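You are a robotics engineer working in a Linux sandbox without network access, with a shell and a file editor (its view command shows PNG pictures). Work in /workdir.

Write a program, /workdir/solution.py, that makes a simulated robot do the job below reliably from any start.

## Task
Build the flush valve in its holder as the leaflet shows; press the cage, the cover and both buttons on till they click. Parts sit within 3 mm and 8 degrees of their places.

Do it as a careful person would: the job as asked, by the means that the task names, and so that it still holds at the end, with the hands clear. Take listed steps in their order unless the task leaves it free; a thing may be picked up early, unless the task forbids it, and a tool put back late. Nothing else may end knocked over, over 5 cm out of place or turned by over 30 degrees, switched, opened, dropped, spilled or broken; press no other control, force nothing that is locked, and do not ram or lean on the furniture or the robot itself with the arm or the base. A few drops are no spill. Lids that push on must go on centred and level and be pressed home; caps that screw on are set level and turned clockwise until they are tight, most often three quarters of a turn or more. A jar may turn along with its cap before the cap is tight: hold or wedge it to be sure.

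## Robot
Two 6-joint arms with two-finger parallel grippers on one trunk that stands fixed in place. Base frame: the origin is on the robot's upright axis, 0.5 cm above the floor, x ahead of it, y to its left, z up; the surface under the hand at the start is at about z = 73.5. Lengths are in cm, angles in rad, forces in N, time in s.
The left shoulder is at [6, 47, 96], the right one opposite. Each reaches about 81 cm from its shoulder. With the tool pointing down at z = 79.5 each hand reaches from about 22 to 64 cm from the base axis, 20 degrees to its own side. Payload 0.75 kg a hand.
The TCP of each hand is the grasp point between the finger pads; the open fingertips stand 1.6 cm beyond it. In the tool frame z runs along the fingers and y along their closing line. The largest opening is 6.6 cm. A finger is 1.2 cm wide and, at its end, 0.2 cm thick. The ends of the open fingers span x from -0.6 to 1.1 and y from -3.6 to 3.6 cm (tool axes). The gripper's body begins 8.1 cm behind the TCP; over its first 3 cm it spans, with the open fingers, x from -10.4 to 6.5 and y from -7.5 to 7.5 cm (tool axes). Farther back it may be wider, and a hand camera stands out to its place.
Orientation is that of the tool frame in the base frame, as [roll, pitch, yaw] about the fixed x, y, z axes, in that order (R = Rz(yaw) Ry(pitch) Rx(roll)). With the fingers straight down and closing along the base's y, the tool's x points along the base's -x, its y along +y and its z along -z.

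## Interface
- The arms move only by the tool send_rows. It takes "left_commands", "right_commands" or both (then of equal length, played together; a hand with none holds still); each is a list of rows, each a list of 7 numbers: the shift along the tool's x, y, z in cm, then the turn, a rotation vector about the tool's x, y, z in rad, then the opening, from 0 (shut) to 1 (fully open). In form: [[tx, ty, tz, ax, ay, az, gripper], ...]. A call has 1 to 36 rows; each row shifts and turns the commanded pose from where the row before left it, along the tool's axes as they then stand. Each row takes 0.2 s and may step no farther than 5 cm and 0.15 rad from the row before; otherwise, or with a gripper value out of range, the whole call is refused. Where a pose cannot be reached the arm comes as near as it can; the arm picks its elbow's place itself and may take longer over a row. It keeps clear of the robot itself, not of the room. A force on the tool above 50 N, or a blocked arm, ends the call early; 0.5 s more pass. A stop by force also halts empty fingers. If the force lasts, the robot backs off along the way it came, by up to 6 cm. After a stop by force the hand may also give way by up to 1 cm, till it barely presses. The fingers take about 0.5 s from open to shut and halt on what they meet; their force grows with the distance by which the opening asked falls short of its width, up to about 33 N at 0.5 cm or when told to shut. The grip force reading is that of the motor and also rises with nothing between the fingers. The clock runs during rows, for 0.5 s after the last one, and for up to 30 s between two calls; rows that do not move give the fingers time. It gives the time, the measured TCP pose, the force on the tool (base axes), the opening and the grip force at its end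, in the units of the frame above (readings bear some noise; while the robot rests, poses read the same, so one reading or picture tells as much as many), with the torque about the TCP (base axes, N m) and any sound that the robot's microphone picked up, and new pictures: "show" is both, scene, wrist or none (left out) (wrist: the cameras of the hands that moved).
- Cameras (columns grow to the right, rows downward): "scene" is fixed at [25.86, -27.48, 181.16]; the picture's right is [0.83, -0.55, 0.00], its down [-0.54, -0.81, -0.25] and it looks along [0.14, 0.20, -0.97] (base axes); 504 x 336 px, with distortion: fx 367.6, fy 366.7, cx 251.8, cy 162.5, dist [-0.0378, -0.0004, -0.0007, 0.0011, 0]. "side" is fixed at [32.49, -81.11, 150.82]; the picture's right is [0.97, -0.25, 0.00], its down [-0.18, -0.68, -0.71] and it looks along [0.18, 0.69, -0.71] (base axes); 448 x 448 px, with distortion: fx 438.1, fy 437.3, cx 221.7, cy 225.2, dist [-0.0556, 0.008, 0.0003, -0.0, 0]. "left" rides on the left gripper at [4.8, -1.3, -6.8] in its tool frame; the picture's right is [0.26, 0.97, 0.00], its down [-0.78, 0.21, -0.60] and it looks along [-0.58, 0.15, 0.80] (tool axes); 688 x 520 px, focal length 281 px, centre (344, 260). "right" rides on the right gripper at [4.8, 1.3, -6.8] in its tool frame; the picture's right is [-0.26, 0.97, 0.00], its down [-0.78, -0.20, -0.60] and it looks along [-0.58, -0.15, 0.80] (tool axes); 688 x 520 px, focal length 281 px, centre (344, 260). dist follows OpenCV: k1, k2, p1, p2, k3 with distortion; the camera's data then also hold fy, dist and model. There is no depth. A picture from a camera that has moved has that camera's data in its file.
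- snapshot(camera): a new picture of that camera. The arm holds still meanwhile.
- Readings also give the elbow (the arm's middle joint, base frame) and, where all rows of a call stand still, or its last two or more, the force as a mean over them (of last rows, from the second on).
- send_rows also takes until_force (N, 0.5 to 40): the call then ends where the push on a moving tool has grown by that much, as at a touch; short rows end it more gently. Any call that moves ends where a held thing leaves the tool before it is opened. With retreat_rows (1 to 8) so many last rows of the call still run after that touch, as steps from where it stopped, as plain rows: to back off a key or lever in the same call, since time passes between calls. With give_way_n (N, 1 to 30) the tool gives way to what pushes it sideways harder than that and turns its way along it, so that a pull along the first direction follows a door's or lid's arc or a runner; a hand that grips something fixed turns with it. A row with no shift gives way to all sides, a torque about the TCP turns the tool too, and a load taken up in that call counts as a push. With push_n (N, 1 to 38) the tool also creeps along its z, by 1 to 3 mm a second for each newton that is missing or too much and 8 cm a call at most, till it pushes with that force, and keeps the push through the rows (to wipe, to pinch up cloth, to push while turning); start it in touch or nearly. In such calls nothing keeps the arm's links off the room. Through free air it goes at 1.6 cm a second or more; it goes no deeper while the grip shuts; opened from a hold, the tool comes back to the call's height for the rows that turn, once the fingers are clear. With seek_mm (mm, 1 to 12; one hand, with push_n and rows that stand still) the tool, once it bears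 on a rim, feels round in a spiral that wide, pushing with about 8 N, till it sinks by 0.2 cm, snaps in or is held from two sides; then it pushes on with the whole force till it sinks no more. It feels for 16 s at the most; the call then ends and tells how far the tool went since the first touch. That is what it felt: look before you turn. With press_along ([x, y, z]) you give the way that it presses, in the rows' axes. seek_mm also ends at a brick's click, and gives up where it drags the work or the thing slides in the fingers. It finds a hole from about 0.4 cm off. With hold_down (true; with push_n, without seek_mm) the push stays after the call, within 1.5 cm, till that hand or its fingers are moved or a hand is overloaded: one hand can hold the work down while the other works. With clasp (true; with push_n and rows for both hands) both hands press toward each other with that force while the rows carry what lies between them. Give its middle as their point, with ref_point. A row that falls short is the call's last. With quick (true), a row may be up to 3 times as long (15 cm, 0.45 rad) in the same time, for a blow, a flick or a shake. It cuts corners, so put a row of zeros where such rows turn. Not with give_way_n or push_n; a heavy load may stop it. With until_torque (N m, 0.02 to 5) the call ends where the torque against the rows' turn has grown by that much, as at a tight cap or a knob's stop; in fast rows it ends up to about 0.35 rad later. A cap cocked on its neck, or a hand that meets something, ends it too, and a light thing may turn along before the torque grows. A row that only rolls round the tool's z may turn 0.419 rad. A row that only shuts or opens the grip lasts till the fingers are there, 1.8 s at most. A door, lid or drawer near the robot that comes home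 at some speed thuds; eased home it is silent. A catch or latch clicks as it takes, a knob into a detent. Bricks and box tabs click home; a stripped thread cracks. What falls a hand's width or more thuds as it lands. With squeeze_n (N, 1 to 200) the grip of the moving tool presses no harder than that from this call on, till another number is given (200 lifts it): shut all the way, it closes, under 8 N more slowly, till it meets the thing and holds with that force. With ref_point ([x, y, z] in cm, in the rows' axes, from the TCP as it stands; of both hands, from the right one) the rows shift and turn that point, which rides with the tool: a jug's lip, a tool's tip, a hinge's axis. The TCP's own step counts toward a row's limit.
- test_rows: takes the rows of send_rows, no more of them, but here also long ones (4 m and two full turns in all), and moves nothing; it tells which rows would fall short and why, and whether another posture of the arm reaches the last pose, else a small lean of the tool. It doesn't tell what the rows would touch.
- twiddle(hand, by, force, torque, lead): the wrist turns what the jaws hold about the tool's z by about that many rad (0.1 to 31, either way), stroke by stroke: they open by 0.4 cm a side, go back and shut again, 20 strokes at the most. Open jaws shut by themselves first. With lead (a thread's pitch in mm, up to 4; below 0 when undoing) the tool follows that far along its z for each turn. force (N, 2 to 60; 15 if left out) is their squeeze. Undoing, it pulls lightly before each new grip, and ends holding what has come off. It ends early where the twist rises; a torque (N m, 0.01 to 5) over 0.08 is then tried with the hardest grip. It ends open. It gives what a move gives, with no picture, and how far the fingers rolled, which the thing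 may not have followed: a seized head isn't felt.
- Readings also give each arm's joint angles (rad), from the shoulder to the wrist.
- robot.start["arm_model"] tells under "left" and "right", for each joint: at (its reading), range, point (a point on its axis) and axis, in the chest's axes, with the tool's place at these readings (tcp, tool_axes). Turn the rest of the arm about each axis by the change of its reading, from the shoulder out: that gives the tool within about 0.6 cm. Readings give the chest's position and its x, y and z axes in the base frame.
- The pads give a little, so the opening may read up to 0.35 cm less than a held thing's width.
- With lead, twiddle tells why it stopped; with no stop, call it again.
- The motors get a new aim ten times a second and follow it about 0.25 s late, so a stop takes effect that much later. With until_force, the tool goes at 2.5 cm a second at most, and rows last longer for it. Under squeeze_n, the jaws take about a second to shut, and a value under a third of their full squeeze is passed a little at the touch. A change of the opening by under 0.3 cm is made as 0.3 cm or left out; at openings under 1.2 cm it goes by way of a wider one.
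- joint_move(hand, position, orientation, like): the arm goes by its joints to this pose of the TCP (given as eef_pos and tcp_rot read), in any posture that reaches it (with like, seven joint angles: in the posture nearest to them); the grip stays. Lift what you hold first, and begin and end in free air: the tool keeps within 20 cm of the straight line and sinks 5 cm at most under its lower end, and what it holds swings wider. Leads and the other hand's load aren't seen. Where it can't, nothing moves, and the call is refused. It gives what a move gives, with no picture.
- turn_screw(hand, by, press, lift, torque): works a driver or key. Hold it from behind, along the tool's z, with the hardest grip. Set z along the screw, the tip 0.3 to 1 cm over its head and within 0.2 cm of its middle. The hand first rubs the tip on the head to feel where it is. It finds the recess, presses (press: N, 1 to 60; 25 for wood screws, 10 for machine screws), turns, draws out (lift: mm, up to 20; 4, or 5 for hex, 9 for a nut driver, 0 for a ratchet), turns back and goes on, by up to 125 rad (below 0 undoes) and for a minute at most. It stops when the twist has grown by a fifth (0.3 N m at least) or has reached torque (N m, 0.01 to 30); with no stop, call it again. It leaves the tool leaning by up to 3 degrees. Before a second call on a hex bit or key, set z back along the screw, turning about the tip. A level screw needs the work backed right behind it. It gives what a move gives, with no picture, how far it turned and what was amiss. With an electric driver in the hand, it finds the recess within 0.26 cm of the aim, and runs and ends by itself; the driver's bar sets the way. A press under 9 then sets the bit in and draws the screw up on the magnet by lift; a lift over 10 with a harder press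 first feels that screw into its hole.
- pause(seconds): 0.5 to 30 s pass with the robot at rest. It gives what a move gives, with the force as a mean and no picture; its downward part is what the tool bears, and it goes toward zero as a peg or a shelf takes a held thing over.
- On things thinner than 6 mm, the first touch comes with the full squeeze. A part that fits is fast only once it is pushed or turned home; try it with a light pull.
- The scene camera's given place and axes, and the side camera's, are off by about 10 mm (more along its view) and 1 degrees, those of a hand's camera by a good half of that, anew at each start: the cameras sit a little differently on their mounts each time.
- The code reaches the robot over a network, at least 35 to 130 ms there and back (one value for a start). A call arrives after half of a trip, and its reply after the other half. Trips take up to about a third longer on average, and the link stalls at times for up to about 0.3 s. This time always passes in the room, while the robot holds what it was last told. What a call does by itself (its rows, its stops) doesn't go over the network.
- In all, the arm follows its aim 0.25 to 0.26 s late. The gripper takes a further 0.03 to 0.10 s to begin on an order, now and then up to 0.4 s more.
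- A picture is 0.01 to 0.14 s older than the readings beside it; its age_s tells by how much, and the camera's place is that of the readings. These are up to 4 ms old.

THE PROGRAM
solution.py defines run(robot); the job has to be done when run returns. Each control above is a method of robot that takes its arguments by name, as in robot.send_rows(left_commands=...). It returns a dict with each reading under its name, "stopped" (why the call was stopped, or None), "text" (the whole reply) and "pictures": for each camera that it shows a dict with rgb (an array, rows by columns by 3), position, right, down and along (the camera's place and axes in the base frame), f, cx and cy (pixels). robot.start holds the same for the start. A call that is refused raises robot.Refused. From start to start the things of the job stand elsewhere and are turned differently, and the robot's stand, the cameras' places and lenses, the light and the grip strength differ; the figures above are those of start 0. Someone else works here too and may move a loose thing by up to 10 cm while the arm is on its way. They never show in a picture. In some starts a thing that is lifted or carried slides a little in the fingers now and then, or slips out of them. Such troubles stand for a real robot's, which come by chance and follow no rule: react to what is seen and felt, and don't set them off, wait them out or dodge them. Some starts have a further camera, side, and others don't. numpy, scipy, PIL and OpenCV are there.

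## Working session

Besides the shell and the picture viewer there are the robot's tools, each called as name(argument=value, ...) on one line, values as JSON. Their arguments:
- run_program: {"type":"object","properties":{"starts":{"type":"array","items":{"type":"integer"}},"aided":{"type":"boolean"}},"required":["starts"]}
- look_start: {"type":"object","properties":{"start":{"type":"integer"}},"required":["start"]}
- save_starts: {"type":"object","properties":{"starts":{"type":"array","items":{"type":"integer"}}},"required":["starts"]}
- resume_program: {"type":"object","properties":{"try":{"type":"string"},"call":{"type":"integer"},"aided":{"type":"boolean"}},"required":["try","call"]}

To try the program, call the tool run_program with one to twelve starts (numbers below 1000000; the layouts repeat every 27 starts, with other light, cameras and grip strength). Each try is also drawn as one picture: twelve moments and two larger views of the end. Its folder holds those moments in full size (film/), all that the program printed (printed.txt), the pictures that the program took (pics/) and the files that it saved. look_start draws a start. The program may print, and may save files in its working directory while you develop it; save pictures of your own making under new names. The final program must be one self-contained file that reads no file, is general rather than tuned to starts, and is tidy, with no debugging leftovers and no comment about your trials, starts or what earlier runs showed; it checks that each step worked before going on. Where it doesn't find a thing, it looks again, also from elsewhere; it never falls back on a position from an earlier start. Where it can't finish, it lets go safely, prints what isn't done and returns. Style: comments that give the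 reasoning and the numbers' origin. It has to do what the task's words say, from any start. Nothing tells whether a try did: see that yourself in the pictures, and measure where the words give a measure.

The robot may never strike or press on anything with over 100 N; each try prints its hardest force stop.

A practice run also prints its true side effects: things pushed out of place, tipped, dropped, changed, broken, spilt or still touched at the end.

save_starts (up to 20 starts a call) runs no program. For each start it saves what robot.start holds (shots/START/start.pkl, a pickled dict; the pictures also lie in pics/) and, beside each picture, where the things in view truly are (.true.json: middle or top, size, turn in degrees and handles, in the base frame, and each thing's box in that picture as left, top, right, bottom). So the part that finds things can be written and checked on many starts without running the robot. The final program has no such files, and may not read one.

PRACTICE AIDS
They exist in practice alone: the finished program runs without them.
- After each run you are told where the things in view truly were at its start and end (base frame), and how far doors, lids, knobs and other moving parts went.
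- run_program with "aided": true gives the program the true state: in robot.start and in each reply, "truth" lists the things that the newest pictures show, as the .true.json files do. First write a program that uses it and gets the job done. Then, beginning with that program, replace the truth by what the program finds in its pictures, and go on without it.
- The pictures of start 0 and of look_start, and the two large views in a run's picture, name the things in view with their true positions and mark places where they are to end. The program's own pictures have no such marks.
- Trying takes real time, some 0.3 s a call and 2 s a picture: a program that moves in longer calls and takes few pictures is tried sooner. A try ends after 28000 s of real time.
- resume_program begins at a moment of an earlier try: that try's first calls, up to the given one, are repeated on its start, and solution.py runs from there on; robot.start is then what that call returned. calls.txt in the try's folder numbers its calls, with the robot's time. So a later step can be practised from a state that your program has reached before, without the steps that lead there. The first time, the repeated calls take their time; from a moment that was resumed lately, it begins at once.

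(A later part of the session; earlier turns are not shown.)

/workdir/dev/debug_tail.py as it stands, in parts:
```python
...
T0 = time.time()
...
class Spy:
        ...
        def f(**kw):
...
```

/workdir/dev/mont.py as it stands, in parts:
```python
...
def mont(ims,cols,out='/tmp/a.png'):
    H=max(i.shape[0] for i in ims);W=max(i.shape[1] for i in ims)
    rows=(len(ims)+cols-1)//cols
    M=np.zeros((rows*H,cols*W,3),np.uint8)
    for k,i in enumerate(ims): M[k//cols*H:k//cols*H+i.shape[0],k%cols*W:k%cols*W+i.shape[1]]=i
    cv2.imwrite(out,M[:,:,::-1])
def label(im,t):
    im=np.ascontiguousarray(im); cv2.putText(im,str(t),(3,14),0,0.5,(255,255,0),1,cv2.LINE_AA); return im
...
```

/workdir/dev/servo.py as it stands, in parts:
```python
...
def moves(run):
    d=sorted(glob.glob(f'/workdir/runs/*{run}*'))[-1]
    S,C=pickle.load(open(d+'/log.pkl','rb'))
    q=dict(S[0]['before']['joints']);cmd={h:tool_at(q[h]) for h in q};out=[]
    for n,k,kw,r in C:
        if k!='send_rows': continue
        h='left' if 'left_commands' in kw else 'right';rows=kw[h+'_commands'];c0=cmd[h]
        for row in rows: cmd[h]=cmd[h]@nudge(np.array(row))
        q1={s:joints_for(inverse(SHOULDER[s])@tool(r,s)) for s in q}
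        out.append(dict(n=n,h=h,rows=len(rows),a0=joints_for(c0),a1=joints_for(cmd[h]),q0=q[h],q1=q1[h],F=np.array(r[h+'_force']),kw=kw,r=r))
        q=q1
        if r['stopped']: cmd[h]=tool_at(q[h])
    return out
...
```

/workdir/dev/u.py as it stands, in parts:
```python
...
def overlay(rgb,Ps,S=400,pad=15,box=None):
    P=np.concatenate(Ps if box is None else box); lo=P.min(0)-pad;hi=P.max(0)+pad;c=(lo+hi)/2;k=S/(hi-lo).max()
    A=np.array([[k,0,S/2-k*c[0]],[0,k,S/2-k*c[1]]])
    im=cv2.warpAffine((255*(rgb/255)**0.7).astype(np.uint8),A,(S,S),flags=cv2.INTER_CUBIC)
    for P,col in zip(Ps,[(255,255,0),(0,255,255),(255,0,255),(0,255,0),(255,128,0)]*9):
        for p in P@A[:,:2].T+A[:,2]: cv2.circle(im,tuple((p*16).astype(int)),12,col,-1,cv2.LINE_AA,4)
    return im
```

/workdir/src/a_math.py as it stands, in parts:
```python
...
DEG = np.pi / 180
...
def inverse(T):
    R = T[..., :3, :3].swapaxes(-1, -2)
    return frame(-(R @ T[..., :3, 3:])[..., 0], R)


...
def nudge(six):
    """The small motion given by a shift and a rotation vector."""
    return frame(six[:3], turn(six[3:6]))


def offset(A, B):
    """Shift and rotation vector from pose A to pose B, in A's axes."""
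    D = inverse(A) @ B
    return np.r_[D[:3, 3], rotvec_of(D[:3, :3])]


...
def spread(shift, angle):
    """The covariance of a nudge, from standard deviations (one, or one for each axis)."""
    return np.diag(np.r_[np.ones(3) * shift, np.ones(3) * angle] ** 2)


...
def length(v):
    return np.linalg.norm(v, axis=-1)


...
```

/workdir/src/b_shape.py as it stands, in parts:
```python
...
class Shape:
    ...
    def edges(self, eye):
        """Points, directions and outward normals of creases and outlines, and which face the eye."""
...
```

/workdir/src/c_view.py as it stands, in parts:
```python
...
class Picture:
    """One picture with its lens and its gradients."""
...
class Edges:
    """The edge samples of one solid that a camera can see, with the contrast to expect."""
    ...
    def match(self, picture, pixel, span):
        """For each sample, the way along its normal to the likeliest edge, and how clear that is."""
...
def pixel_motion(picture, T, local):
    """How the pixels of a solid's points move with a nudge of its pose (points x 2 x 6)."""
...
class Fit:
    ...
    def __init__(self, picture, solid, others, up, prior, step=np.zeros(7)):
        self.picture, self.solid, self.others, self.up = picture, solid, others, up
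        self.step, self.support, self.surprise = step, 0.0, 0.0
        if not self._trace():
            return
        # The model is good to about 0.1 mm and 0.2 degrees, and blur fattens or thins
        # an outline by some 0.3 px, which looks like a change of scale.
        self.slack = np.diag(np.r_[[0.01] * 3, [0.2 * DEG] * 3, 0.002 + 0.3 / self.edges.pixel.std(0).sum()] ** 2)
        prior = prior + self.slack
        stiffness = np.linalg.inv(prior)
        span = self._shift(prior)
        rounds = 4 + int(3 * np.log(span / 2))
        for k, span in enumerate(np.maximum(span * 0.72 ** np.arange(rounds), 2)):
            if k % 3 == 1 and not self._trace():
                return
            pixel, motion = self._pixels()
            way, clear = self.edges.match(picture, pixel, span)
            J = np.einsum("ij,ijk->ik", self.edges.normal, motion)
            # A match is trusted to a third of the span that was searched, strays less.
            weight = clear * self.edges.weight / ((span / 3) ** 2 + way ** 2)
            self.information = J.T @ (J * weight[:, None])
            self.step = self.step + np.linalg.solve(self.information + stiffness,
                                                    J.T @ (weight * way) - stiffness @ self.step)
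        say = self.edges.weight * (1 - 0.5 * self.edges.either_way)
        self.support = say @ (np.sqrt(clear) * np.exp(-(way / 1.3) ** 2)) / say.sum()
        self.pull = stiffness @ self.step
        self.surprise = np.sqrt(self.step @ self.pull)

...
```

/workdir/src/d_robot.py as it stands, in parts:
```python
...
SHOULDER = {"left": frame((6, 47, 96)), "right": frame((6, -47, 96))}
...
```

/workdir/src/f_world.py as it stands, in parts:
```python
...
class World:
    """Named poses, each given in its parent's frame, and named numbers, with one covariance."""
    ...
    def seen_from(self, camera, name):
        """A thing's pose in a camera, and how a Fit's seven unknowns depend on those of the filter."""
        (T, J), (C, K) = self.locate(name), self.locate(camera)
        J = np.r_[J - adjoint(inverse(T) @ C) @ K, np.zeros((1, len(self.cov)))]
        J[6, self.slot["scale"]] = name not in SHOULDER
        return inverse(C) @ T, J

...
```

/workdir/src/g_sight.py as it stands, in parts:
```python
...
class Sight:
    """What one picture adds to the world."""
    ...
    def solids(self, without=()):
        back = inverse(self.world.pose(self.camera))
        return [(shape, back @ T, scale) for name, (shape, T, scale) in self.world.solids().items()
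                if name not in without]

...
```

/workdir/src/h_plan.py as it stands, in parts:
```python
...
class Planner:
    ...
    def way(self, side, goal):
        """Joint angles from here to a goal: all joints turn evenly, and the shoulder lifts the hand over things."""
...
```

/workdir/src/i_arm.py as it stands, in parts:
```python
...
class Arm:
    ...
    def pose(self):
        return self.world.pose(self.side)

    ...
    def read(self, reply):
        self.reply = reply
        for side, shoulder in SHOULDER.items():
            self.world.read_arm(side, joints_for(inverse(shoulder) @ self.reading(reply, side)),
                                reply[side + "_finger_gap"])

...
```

View /tmp/a.png

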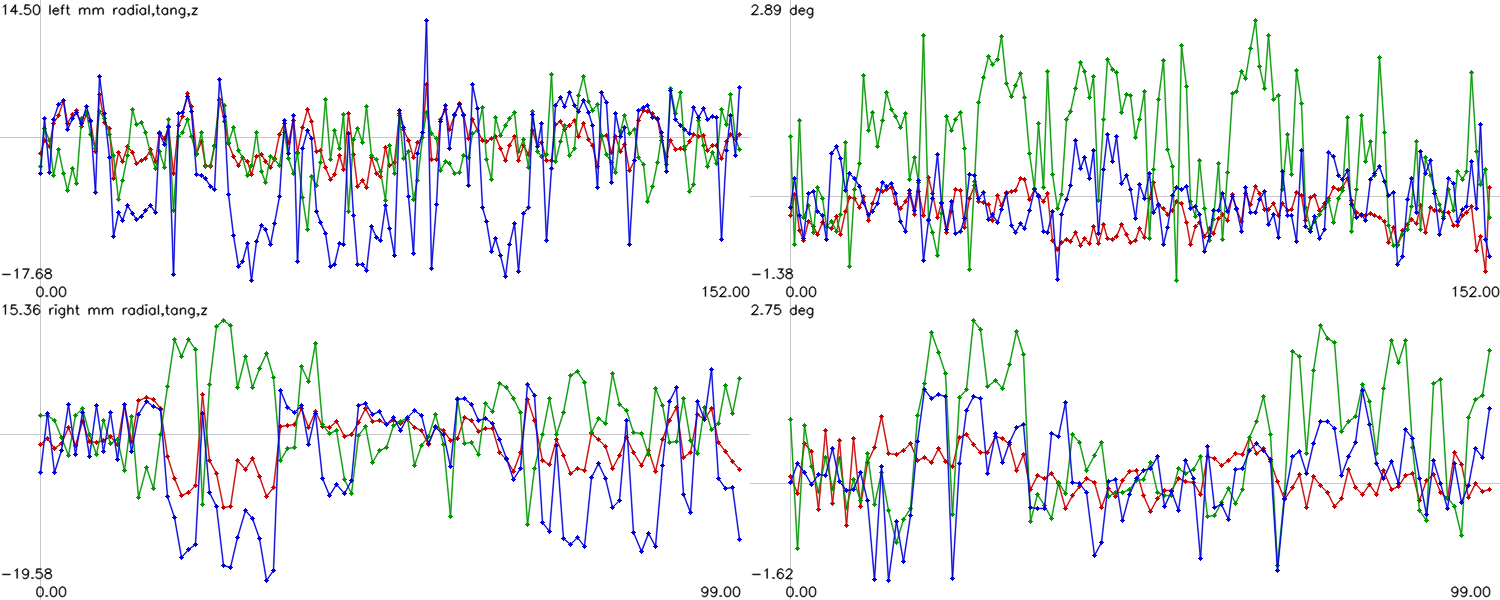

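```bash
cd /workdir && cat > dev/refit.py <<'E'
# refit.py NAME RUN... : fits the decimal literals in a shape's source text (equal texts are tied)
from u import *
import ast,re,e_parts,copy
name=sys.argv[1];runs=[a for a in sys.argv[2:] if a[0].isdigit()]
src=open('/workdir/src/e_parts.py').read()
node=[n for n in ast.parse(src).body if isinstance(n,ast.Assign) and getattr(n.targets[0],'id','')=='SHAPES'][0].value
text=[ast.get_source_segment(src,v) for k,v in zip(node.keys,node.values) if k.value==name][0]
pat=r'(?<![=\d])\d+\.\d+';keys=list(dict.fromkeys(re.findall(pat,text)));x0=np.array([float(k) for k in keys]);x=x0.copy()
def fill(x,f=repr): return re.sub(pat,lambda m:f(float(x[keys.index(m[0])])),text)
def make(x): return eval('('+fill(x)+')',vars(e_parts))
V=[]
for run in runs:
  for d in sorted(glob.glob(f'/workdir/runs/{run}*')):
    S,C=pickle.load(open(d+'/log.pkl','rb'))
    for s in S:
        if name in s['sup'] and s['sup'][name][0]>.45 and s['sup'][name][2]>60:
            w=World();w.__dict__.update(s['before']);w.__dict__.update(s['after'])
            if length(w.seen_from(s['camera'],name)[0][:3,3])<27: V.append((d,s,w))
V=[V[i] for i in np.unique(np.linspace(0,len(V)-1,70).astype(int))];W=[]
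for d,s,w in V:
    si=Sight(w,picture_of(d,s),s['camera']);T=w.seen_from(s['camera'],name)[0]
    W.append(dict(pic=si.picture,T=T,T0=T,others=si.solids((name,)),up=w.pose(s['camera'])[2,:3],s=w.scale,tag=f"{d[14:]} {s['n']}",held=w.parent[name] in SHOULDER))
for span in (4,3,3,2.5,2,2,2):
    sh=make(x);var=[]
    for k in range(len(x)):
        for e in(1e-7,-1e-7):
            v=make(x+e*np.eye(len(x))[k])
            if len(v.creases)==len(sh.creases) and len(v.walls)==len(sh.walls): break
        var.append((v,e))
    H=np.eye(len(x))/.02**2;g=H@(x0-x);back=[];res=[]
    for v in W:
        so=(sh,v['T'],v['s']);v['e']=e=Edges(v['pic'],so,[so]+v['others'],v['up']);way,w=e.match(v['pic'],e.pixel,span);res+=list(np.abs(way[w>.5]))
        w=w*e.weight/((span/3)**2+way**2)*.3;J=np.einsum('ij,ijk->ik',e.normal,pixel_motion(v['pic'],v['T'],e.local*v['s']));eye=inverse(v['T'])[:3,3]/v['s']
        P=np.array([np.sum(J[:,:3]*(u.edges(eye)[0][e.index]-e.local)*v['s']/eps,1) for u,eps in var]).T
        Q=np.linalg.inv(spread(.03,.5*DEG));A=np.linalg.inv(J.T@(J*w[:,None])+Q);B=J.T@(P*w[:,None]);b=J.T@(w*way)+Q@offset(v['T'],v['T0'])
        H+=P.T@(P*w[:,None])-B.T@A@B;g+=P.T@(w*way)-B.T@A@b;back.append((A,B,b))
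    dx=np.linalg.solve(H,g);x+=dx
    for v,(A,B,b) in zip(W,back): v['T']=v['T']@nudge(A@(b-B@dx))
    print(round(np.median(res),3),end=' ')
print(name,len(W),' '.join(f'{k}>{a:.2f}' for k,a in zip(keys,x) if abs(a-float(k))>.012))
if '-w' in sys.argv:
    s=open('/workdir/src/e_parts.py').read();open('/workdir/src/e_parts.py','w').write(s.replace(text,fill(x,lambda a:f'{a:.2f}')))
W.sort(key=lambda v:length(v['T'][:3,3])-9*v['held']);W=W[:24:3]
mont([label(overlay(v['pic'].rgb,[v['e'].pixel],380,12),v['tag']) for v in W],4,f'/tmp/f_{name[:4]}.png')
E
cat >> dev/u.py <<'E'
def picture_of(d,s): return Picture(dict(rgb=cv2.imread(f"{d}/s{s['n']:03d}.jpg")[:,:,::-1],f=s['f'],cx=s['centre'][0],cy=s['centre'][1],position=(0,0,0),right=(1,0,0),down=(0,1,0),along=(0,0,1)))
E
export OMP_NUM_THREADS=1; (for n in holder gasket seat seal; do python3 dev/refit.py $n 008; done) & (for n in tube cage pipe; do python3 dev/refit.py $n 008; done); wait; python3 -c "
import cv2,numpy as np
cv2.imwrite('/tmp/a.png',np.vstack([cv2.imread(f'/tmp/f_{n}.png') for n in ('cage','pipe')]))"
```

```text
0.279 0.239 0.232 0.232 0.229 0.222 0.222 tube 27 1.09>1.11 0.45>0.47
0.661 0.466 0.379 0.338 0.313 0.294 0.285 holder 46 3.6>3.65 3.1>3.16 3.35>3.30 5.56>5.62 9.55>9.58 4.58>4.63 6.47>6.49 4.31>4.32 4.3>4.34 5.21>5.19 2.08>2.03
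0.729 0.551 0.513 0.485 0.465 0.45 0.438 cage 28 2.19>2.17
0.36 0.343 0.323 0.31 0.296 0.278 0.27 gasket 21 
0.269 0.238 0.224 0.221 0.217 0.21 0.206 pipe 21 
0.496 0.33 0.302 0.29 0.281 0.271 0.267 seat 47 1.76>1.79 2.95>2.97 2.62>2.59 2.14>2.16 1.66>1.68 4.69>4.67 2.65>2.63 2.74>2.75 3.75>3.71 0.96>0.98 3.31>3.27 0.1>0.04
0.253 0.239 0.234 0.226 0.21 0.199 0.193 seal 9 1.11>1.10 0.78>0.77
```

View /tmp/a.png

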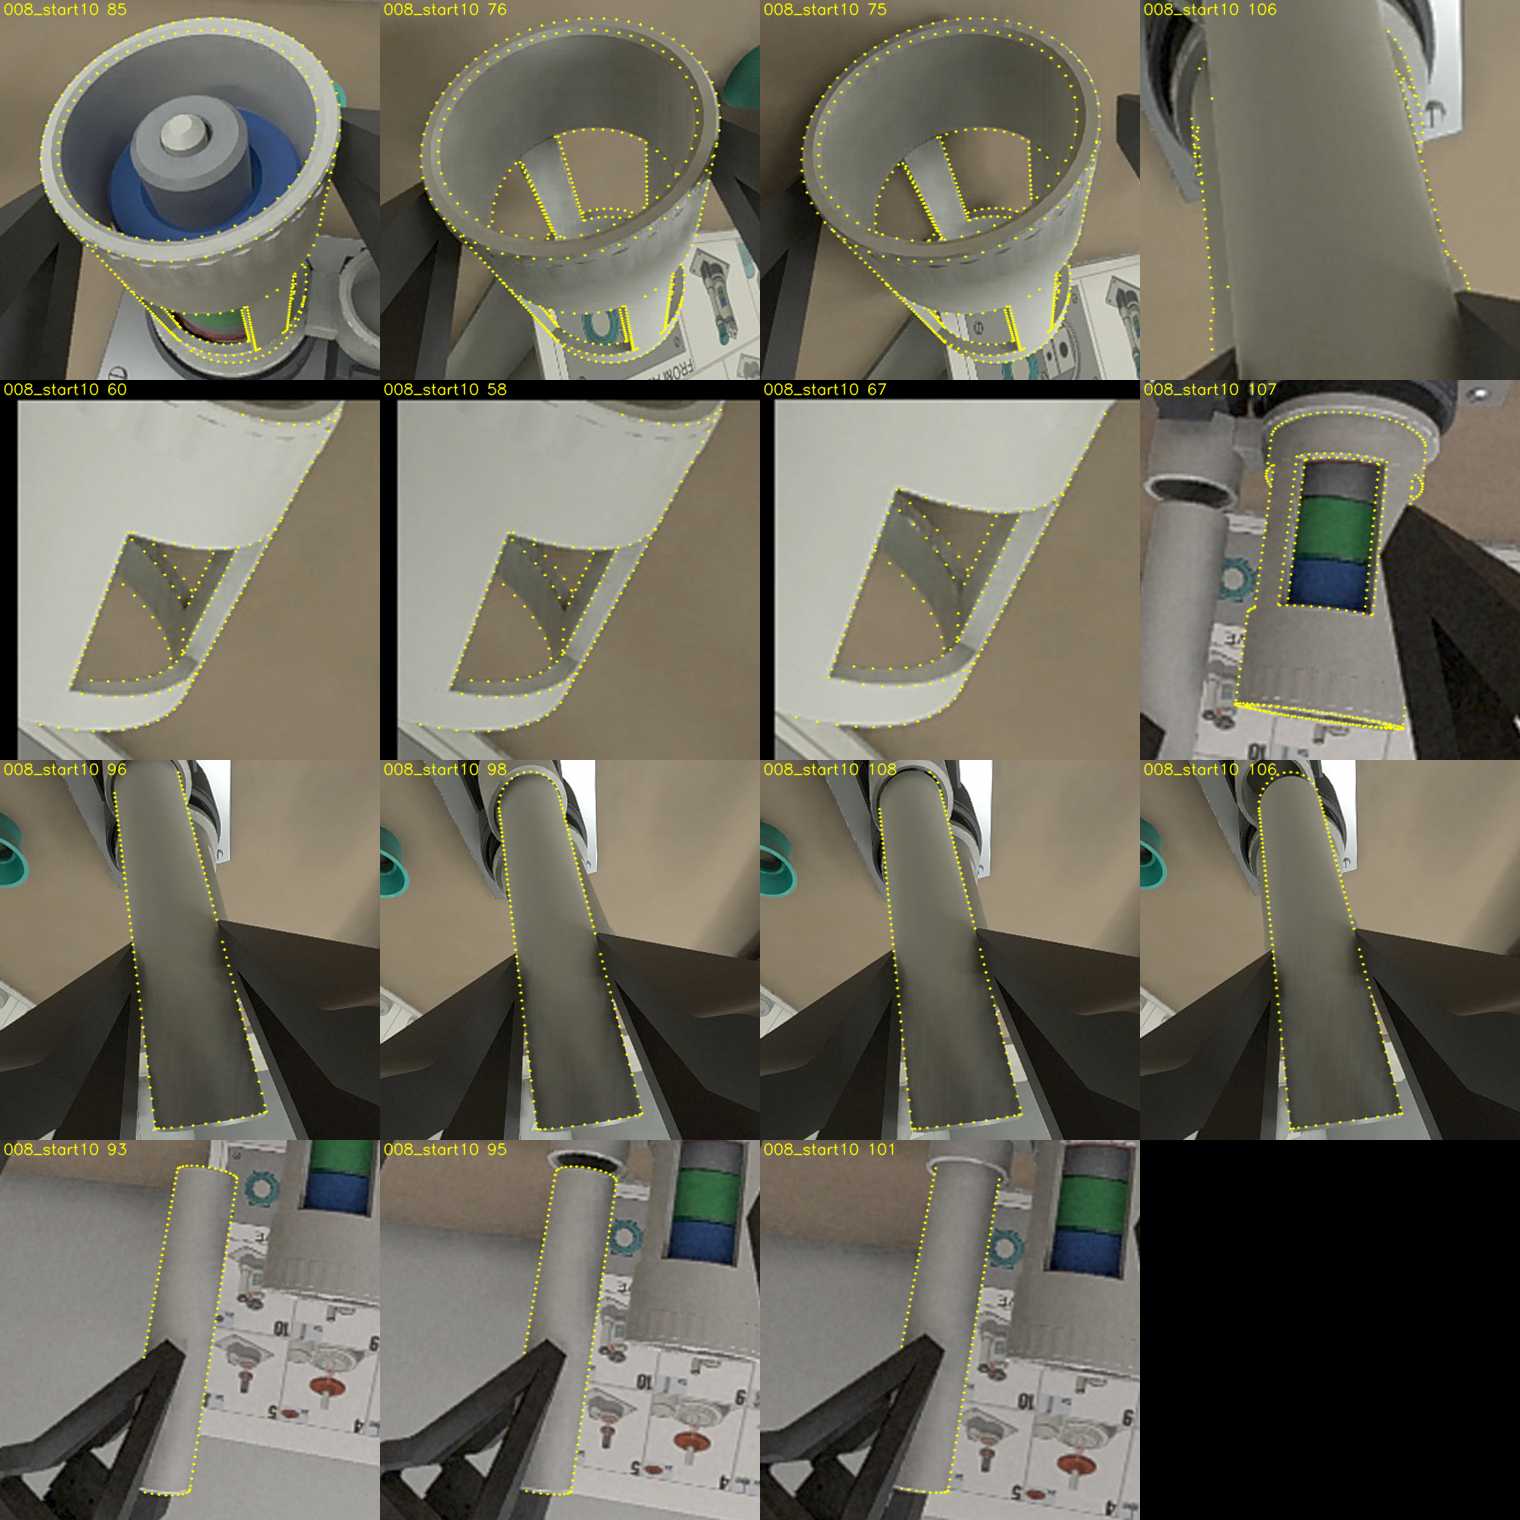

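```bash
cd /workdir && ls && wc -l src/*.py dev/*.py && cat src/a_math.py src/b_shape.py
```

```text
dev
pics
runs
shots
solution.py
src
start0
   111 src/a_math.py
   163 src/b_shape.py
   201 src/c_view.py
    83 src/d_robot.py
   115 src/e_parts.py
   126 src/f_world.py
   209 src/g_sight.py
   200 src/h_plan.py
   127 src/i_arm.py
   215 src/j_job.py
    24 dev/ba.py
    26 dev/ba1.py
    44 dev/ba2.py
    23 dev/ba3.py
    62 dev/bafit.py
    11 dev/build.py
    51 dev/debug_tail.py
    13 dev/ed.py
    48 dev/fing.py
    37 dev/kin1.py
    23 dev/models.py
    18 dev/mont.py
    44 dev/refit.py
    27 dev/servo.py
    13 dev/stiff.py
    12 dev/sv.py
    31 dev/tplan.py
    27 dev/u.py
    18 dev/v1.py
    86 dev/x_base.py
  2188 total
import functools
import itertools

import cv2
import numpy as np
from scipy.spatial import ConvexHull
from scipy.spatial.transform import Rotation

# ---------------------------------------------------------------------------
# Frames. A pose is a 4 x 4 matrix; lengths are in cm and angles in rad.
# Most helpers also take stacks of their arguments.
# ---------------------------------------------------------------------------
DEG = np.pi / 180
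UP = np.array([0.0, 0.0, 1.0])


def rot(axis, angle):
    i, j = (axis + 1) % 3, (axis + 2) % 3
    R = np.zeros(np.shape(angle) + (3, 3))
    R[..., axis, axis] = 1
    R[..., i, i] = R[..., j, j] = np.cos(angle)
    R[..., j, i] = np.sin(angle)
    R[..., i, j] = -R[..., j, i]
    return R


rot_x, rot_y, rot_z = (functools.partial(rot, axis) for axis in range(3))


def turn(rotvec):
    return cv2.Rodrigues(np.array(rotvec, float))[0]


def rotvec_of(R):
    return Rotation.from_matrix(R).as_rotvec()


def swing(a, b):
    """The shortest turn that takes direction a to direction b."""
    axis = np.cross(a, b) + (1e-9, 0, 0)
    return turn(unit(axis) * np.arctan2(np.linalg.norm(axis), np.dot(a, b)))


def frame(p=(0, 0, 0), R=np.eye(3)):
    T = np.zeros(np.broadcast_shapes(np.shape(p)[:-1], np.shape(R)[:-2]) + (4, 4))
    T[..., :3, :3], T[..., :3, 3], T[..., 3, 3] = R, p, 1
    return T


def inverse(T):
    R = T[..., :3, :3].swapaxes(-1, -2)
    return frame(-(R @ T[..., :3, 3:])[..., 0], R)


def apply(T, points):
    return np.asarray(points, float) @ T[:3, :3].T + T[:3, 3]


def about(point, R):
    """The motion that turns by R round a point."""
    return frame(point - R @ point, R)


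def nudge(six):
    """The small motion given by a shift and a rotation vector."""
    return frame(six[:3], turn(six[3:6]))


def offset(A, B):
    """Shift and rotation vector from pose A to pose B, in A's axes."""
    D = inverse(A) @ B
    return np.r_[D[:3, 3], rotvec_of(D[:3, :3])]


def adjoint(T):
    """Rewrites a nudge of the frame T as a nudge of the frame that T is given in."""
    A = np.zeros((6, 6))
    A[:3, :3] = A[3:, 3:] = T[:3, :3]
    x, y, z = T[:3, 3]
    A[:3, 3:] = np.array([[0, -z, y], [z, 0, -x], [-y, x, 0]]) @ T[:3, :3]
    return A


def spread(shift, angle):
    """The covariance of a nudge, from standard deviations (one, or one for each axis)."""
    return np.diag(np.r_[np.ones(3) * shift, np.ones(3) * angle] ** 2)


def raised(T, height):
    return frame(np.multiply.outer(height, UP)) @ T


def length(v):
    return np.linalg.norm(v, axis=-1)


def unit(v):
    return v / (length(v)[..., None] + 1e-15)


def wrap(a, period=2 * np.pi):
    return (a + period / 2) % period - period / 2


def yaw_of(T):
    return np.arctan2(T[1, 0], T[0, 0])


def tilt_of(T):
    return np.arccos(np.clip(T[..., 2, 2], -1, 1))
def note(*a): print(*[np.round(x, 2) if isinstance(x, (float, np.floating, np.ndarray)) else x for x in a])  #DEV
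from a_math import *  #DEV


# ---------------------------------------------------------------------------
# Solids: turned profiles and blocks, with their edges and a ray test.
# ---------------------------------------------------------------------------
BLOCK_FACES = [(0, 3, 2, 1), (4, 5, 6, 7), (0, 1, 5, 4), (1, 2, 6, 5), (2, 3, 7, 6), (3, 0, 4, 7)]
BLOCK_EDGES = [(*sorted(set(f) & set(g)), i, j)
               for (i, f), (j, g) in itertools.combinations(enumerate(BLOCK_FACES), 2)
               if set(f) & set(g)]


def block(xs, ys, zs, top_xs=None, top_ys=None, yaw=0.0):
    """The eight corners of a box whose top may differ from its foot."""
    corners = [(x[i], y[j], z) for x, y, z in ((xs, ys, zs[0]), (top_xs or xs, top_ys or ys, zs[1]))
               for i, j in ((0, 0), (1, 0), (1, 1), (0, 1))]
    return np.array(corners) @ rot_z(yaw).T


def ring(inner, outer, bottom, top, chamfer=0.0):
    """The profile of a tube; a chamfer breaks all four of its edges."""
    if not chamfer:
        return [(inner, bottom), (outer, bottom), (outer, top), (inner, top)]
    c = chamfer
    return [(inner + c, bottom), (outer - c, bottom), (outer, bottom + c), (outer, top - c),
            (outer - c, top), (inner + c, top), (inner, top - c), (inner, bottom + c)]


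class Shape:
    """A union of turned profiles and convex blocks.

    A profile is (x of its upright axis, corners (r, z) counter-clockwise).
    """

    def __init__(self, colour, profiles=(), blocks=(), spacing=0.25, shiny=False):
        self.colour = np.log(np.array(colour, float))
        self.shiny = shiny
        self.spacing = spacing
        creases, walls, segments, planes = [], [], [], []
        for x0, corners in profiles:
            a = np.array(corners, float)
            b = np.roll(a, -1, 0)
            normal = unit(np.c_[b[:, 1] - a[:, 1], a[:, 0] - b[:, 0]])
            for k, (r, z) in enumerate(a):
                if r > 0 or b[k, 0] > 0:
                    segments.append((x0, r, z, *b[k], *normal[k]))
                    count = int(abs(b[k, 1] - z) / spacing + 0.37)
                    walls += [(x0, *(a[k] + (b[k] - a[k]) * (i + 0.5) / count), *normal[k])
                              for i in range(count)]
                if r > 0:
                    count = max(12, int(2 * np.pi * r / spacing))
                    angle = (np.arange(count) + 0.5 * k) * 2 * np.pi / count
                    out = np.c_[np.cos(angle), np.sin(angle), 0 * angle]
                    creases.append(np.stack(
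                        [out * r + (x0, 0, z), np.cross(UP, out)]
                        + [out * n[0] + UP * n[1] for n in (normal[k - 1], normal[k])], 1))
        for v in blocks:
            normal = unit(np.array([np.cross(v[c] - v[a], v[d] - v[b]) for a, b, c, d in BLOCK_FACES]))
            middle = v[np.array(BLOCK_FACES)].mean(1)
            normal *= np.sign(np.sum(normal * (middle - v.mean(0)), 1))[:, None]
            planes.append(np.c_[normal, np.sum(normal * middle, 1)])
            for a, b, i, j in BLOCK_EDGES:
                count = int(length(v[b] - v[a]) / spacing + 0.37)
                rows = np.tile([v[a], unit(v[b] - v[a]), normal[i], normal[j]], (count, 1, 1))
                rows[:, 0] += np.outer((np.arange(count) + 0.5) / max(count, 1), v[b] - v[a])
                creases.append(rows)
        # Each crease sample holds its point, its direction and both faces' normals.
        self.creases = np.concatenate(creases)
        self.walls = np.array(walls).reshape(-1, 5)
        self.segments = np.array(segments).reshape(-1, 7)
        self.planes = np.array(planes).reshape(-1, 6, 4)
        self.corners = np.array(blocks).reshape(-1, 3)
        self.points = self.creases[:, 0]
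        self.middle = (self.points.min(0) + self.points.max(0)) / 2
        self.radius = length(self.points - self.middle).max() + spacing
        self.height = self.points[:, 2].max()

    def skin(self):
        """Points about 7 mm apart on the edges and turned walls, for keeping clear of the solid."""
        x0, r, z = self.walls.T[:3, :, None]
        angle = np.arange(24) * 15 * DEG
        walls = np.stack([x0 + r * np.cos(angle), r * np.sin(angle), z + 0 * angle], -1)
        points = np.r_[self.points, walls.reshape(-1, 3)]
        points = points[np.argsort(-length(points - self.middle))]
        return points[np.unique(np.round(points / 0.7), axis=0, return_index=True)[1]]

    def distance(self, poses, points):
        """For each pose of this solid's blocks, the least distance of the points (below 0: inside).

        The farthest face plane of a block stands for the distance, which errs on the safe side.
        """
        points = np.c_[points, np.ones(len(points))].T.astype(np.float32)
        planes = self.planes.transpose(1, 0, 2).reshape(-1, 4) * (1, 1, 1, -1)
        return np.array([(moved @ points).reshape(6, -1).max(0).min(initial=99)
                         for moved in (planes @ inverse(poses)).astype(np.float32)])

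    def edges(self, eye):
        """Points, directions and outward normals of creases and outlines, and which face the eye."""
        point, along, n1, n2 = self.creases.transpose(1, 0, 2)
        front1, front2 = (np.sum(n * (eye - point), 1) > 0 for n in (n1, n2))
        found = [(point, along, n1 * front1[:, None] + n2 * front2[:, None], front1 | front2)]
        # A turned wall's outline lies where its normal is square to the line of sight.
        x0, r, z, nr, nz = self.walls.T
        cosine = (r - nz / nr * (eye[2] - z)) / (np.hypot(eye[0] - x0, eye[1]) + 1e-9)
        for side in (-1, 1):
            angle = np.arctan2(eye[1], eye[0] - x0) + side * np.arccos(np.clip(cosine, -1, 1))
            c, s = np.cos(angle), np.sin(angle)
            found.append((np.c_[x0 + r * c, r * s, z], np.c_[-nz * c, -nz * s, nr],
                          np.c_[nr * c, nr * s, nz], (np.abs(cosine) < 0.98) & (nr > 0)))
        return [np.concatenate(column) for column in zip(*found)]

    def cast(self, eye, rays):
        """How far along each ray (in its own lengths) it meets the solid, and the normal there."""
        reach, normal = np.full(len(rays), np.inf), np.zeros((len(rays), 3))
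        to_middle = self.middle - eye
        near = np.flatnonzero(to_middle @ to_middle - np.maximum(unit(rays) @ to_middle, 0) ** 2
                              < self.radius ** 2)
        for cast, faces in ((self._cast_turned, self.segments), (self._cast_blocks, self.planes)):
            if len(near) and len(faces):
                with np.errstate(divide="ignore", invalid="ignore"):
                    t, n = cast(eye, rays[near])
                closer = t < reach[near]
                reach[near[closer]], normal[near[closer]] = t[closer], n[closer]
        return reach, normal

    def _cast_turned(self, eye, rays):
        dx, dy, dz = np.ascontiguousarray(rays.T)
        flat = dx * dx + dy * dy
        best, which = np.full(len(rays), np.inf), np.zeros(len(rays), int)
        for k, (x0, r0, z0, r1, z1, nr, nz) in enumerate(self.segments):
            ex, ey, ez = eye[0] - x0, eye[1], eye[2]
            b, c = ex * dx + ey * dy, ex * ex + ey * ey
            if abs(nr) < 1e-6:
                if nz * (ez - z0) <= 0:
                    continue
                t = (z0 - ez) / dz
                square = (flat * t + 2 * b) * t + c
                within = (square - r0 * r0) * (square - r1 * r1) <= 0
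            else:
                slope = (r1 - r0) / (z1 - z0)
                r_eye = r0 + slope * (ez - z0)
                a, b = flat - (slope * dz) ** 2, b - r_eye * slope * dz
                # Of the cone's two roots, the one where the ray enters the material.
                t = (-b - np.sign(nr) * np.sqrt(b * b - a * (c - r_eye * r_eye))) / a
                z = ez + t * dz
                within = (z - z0) * (z - z1) <= 0
            hit = within & (t > 0) & (t < best)
            best[hit], which[hit] = t[hit], k
        x0, nr, nz = self.segments[which][:, [0, 5, 6]].T
        out = unit(np.c_[eye[0] - x0 + best * dx, eye[1] + best * dy])
        return best, np.c_[out * nr[:, None], nz]

    def _cast_blocks(self, eye, rays):
        best, normal = np.full(len(rays), np.inf), np.zeros((len(rays), 3))
        for planes in self.planes:
            slope = planes[:, :3] @ rays.T
            t = (planes[:, 3] - planes[:, :3] @ eye)[:, None] / slope
            entries = np.where(slope < 0, t, -np.inf)
            entry = entries.max(0)
            hit = (entry > 0) & (entry < np.where(slope >= 0, t, np.inf).min(0)) & (entry < best)
            best[hit], normal[hit] = entry[hit], planes[entries[:, hit].argmax(0), :3]
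        return best, normal
```

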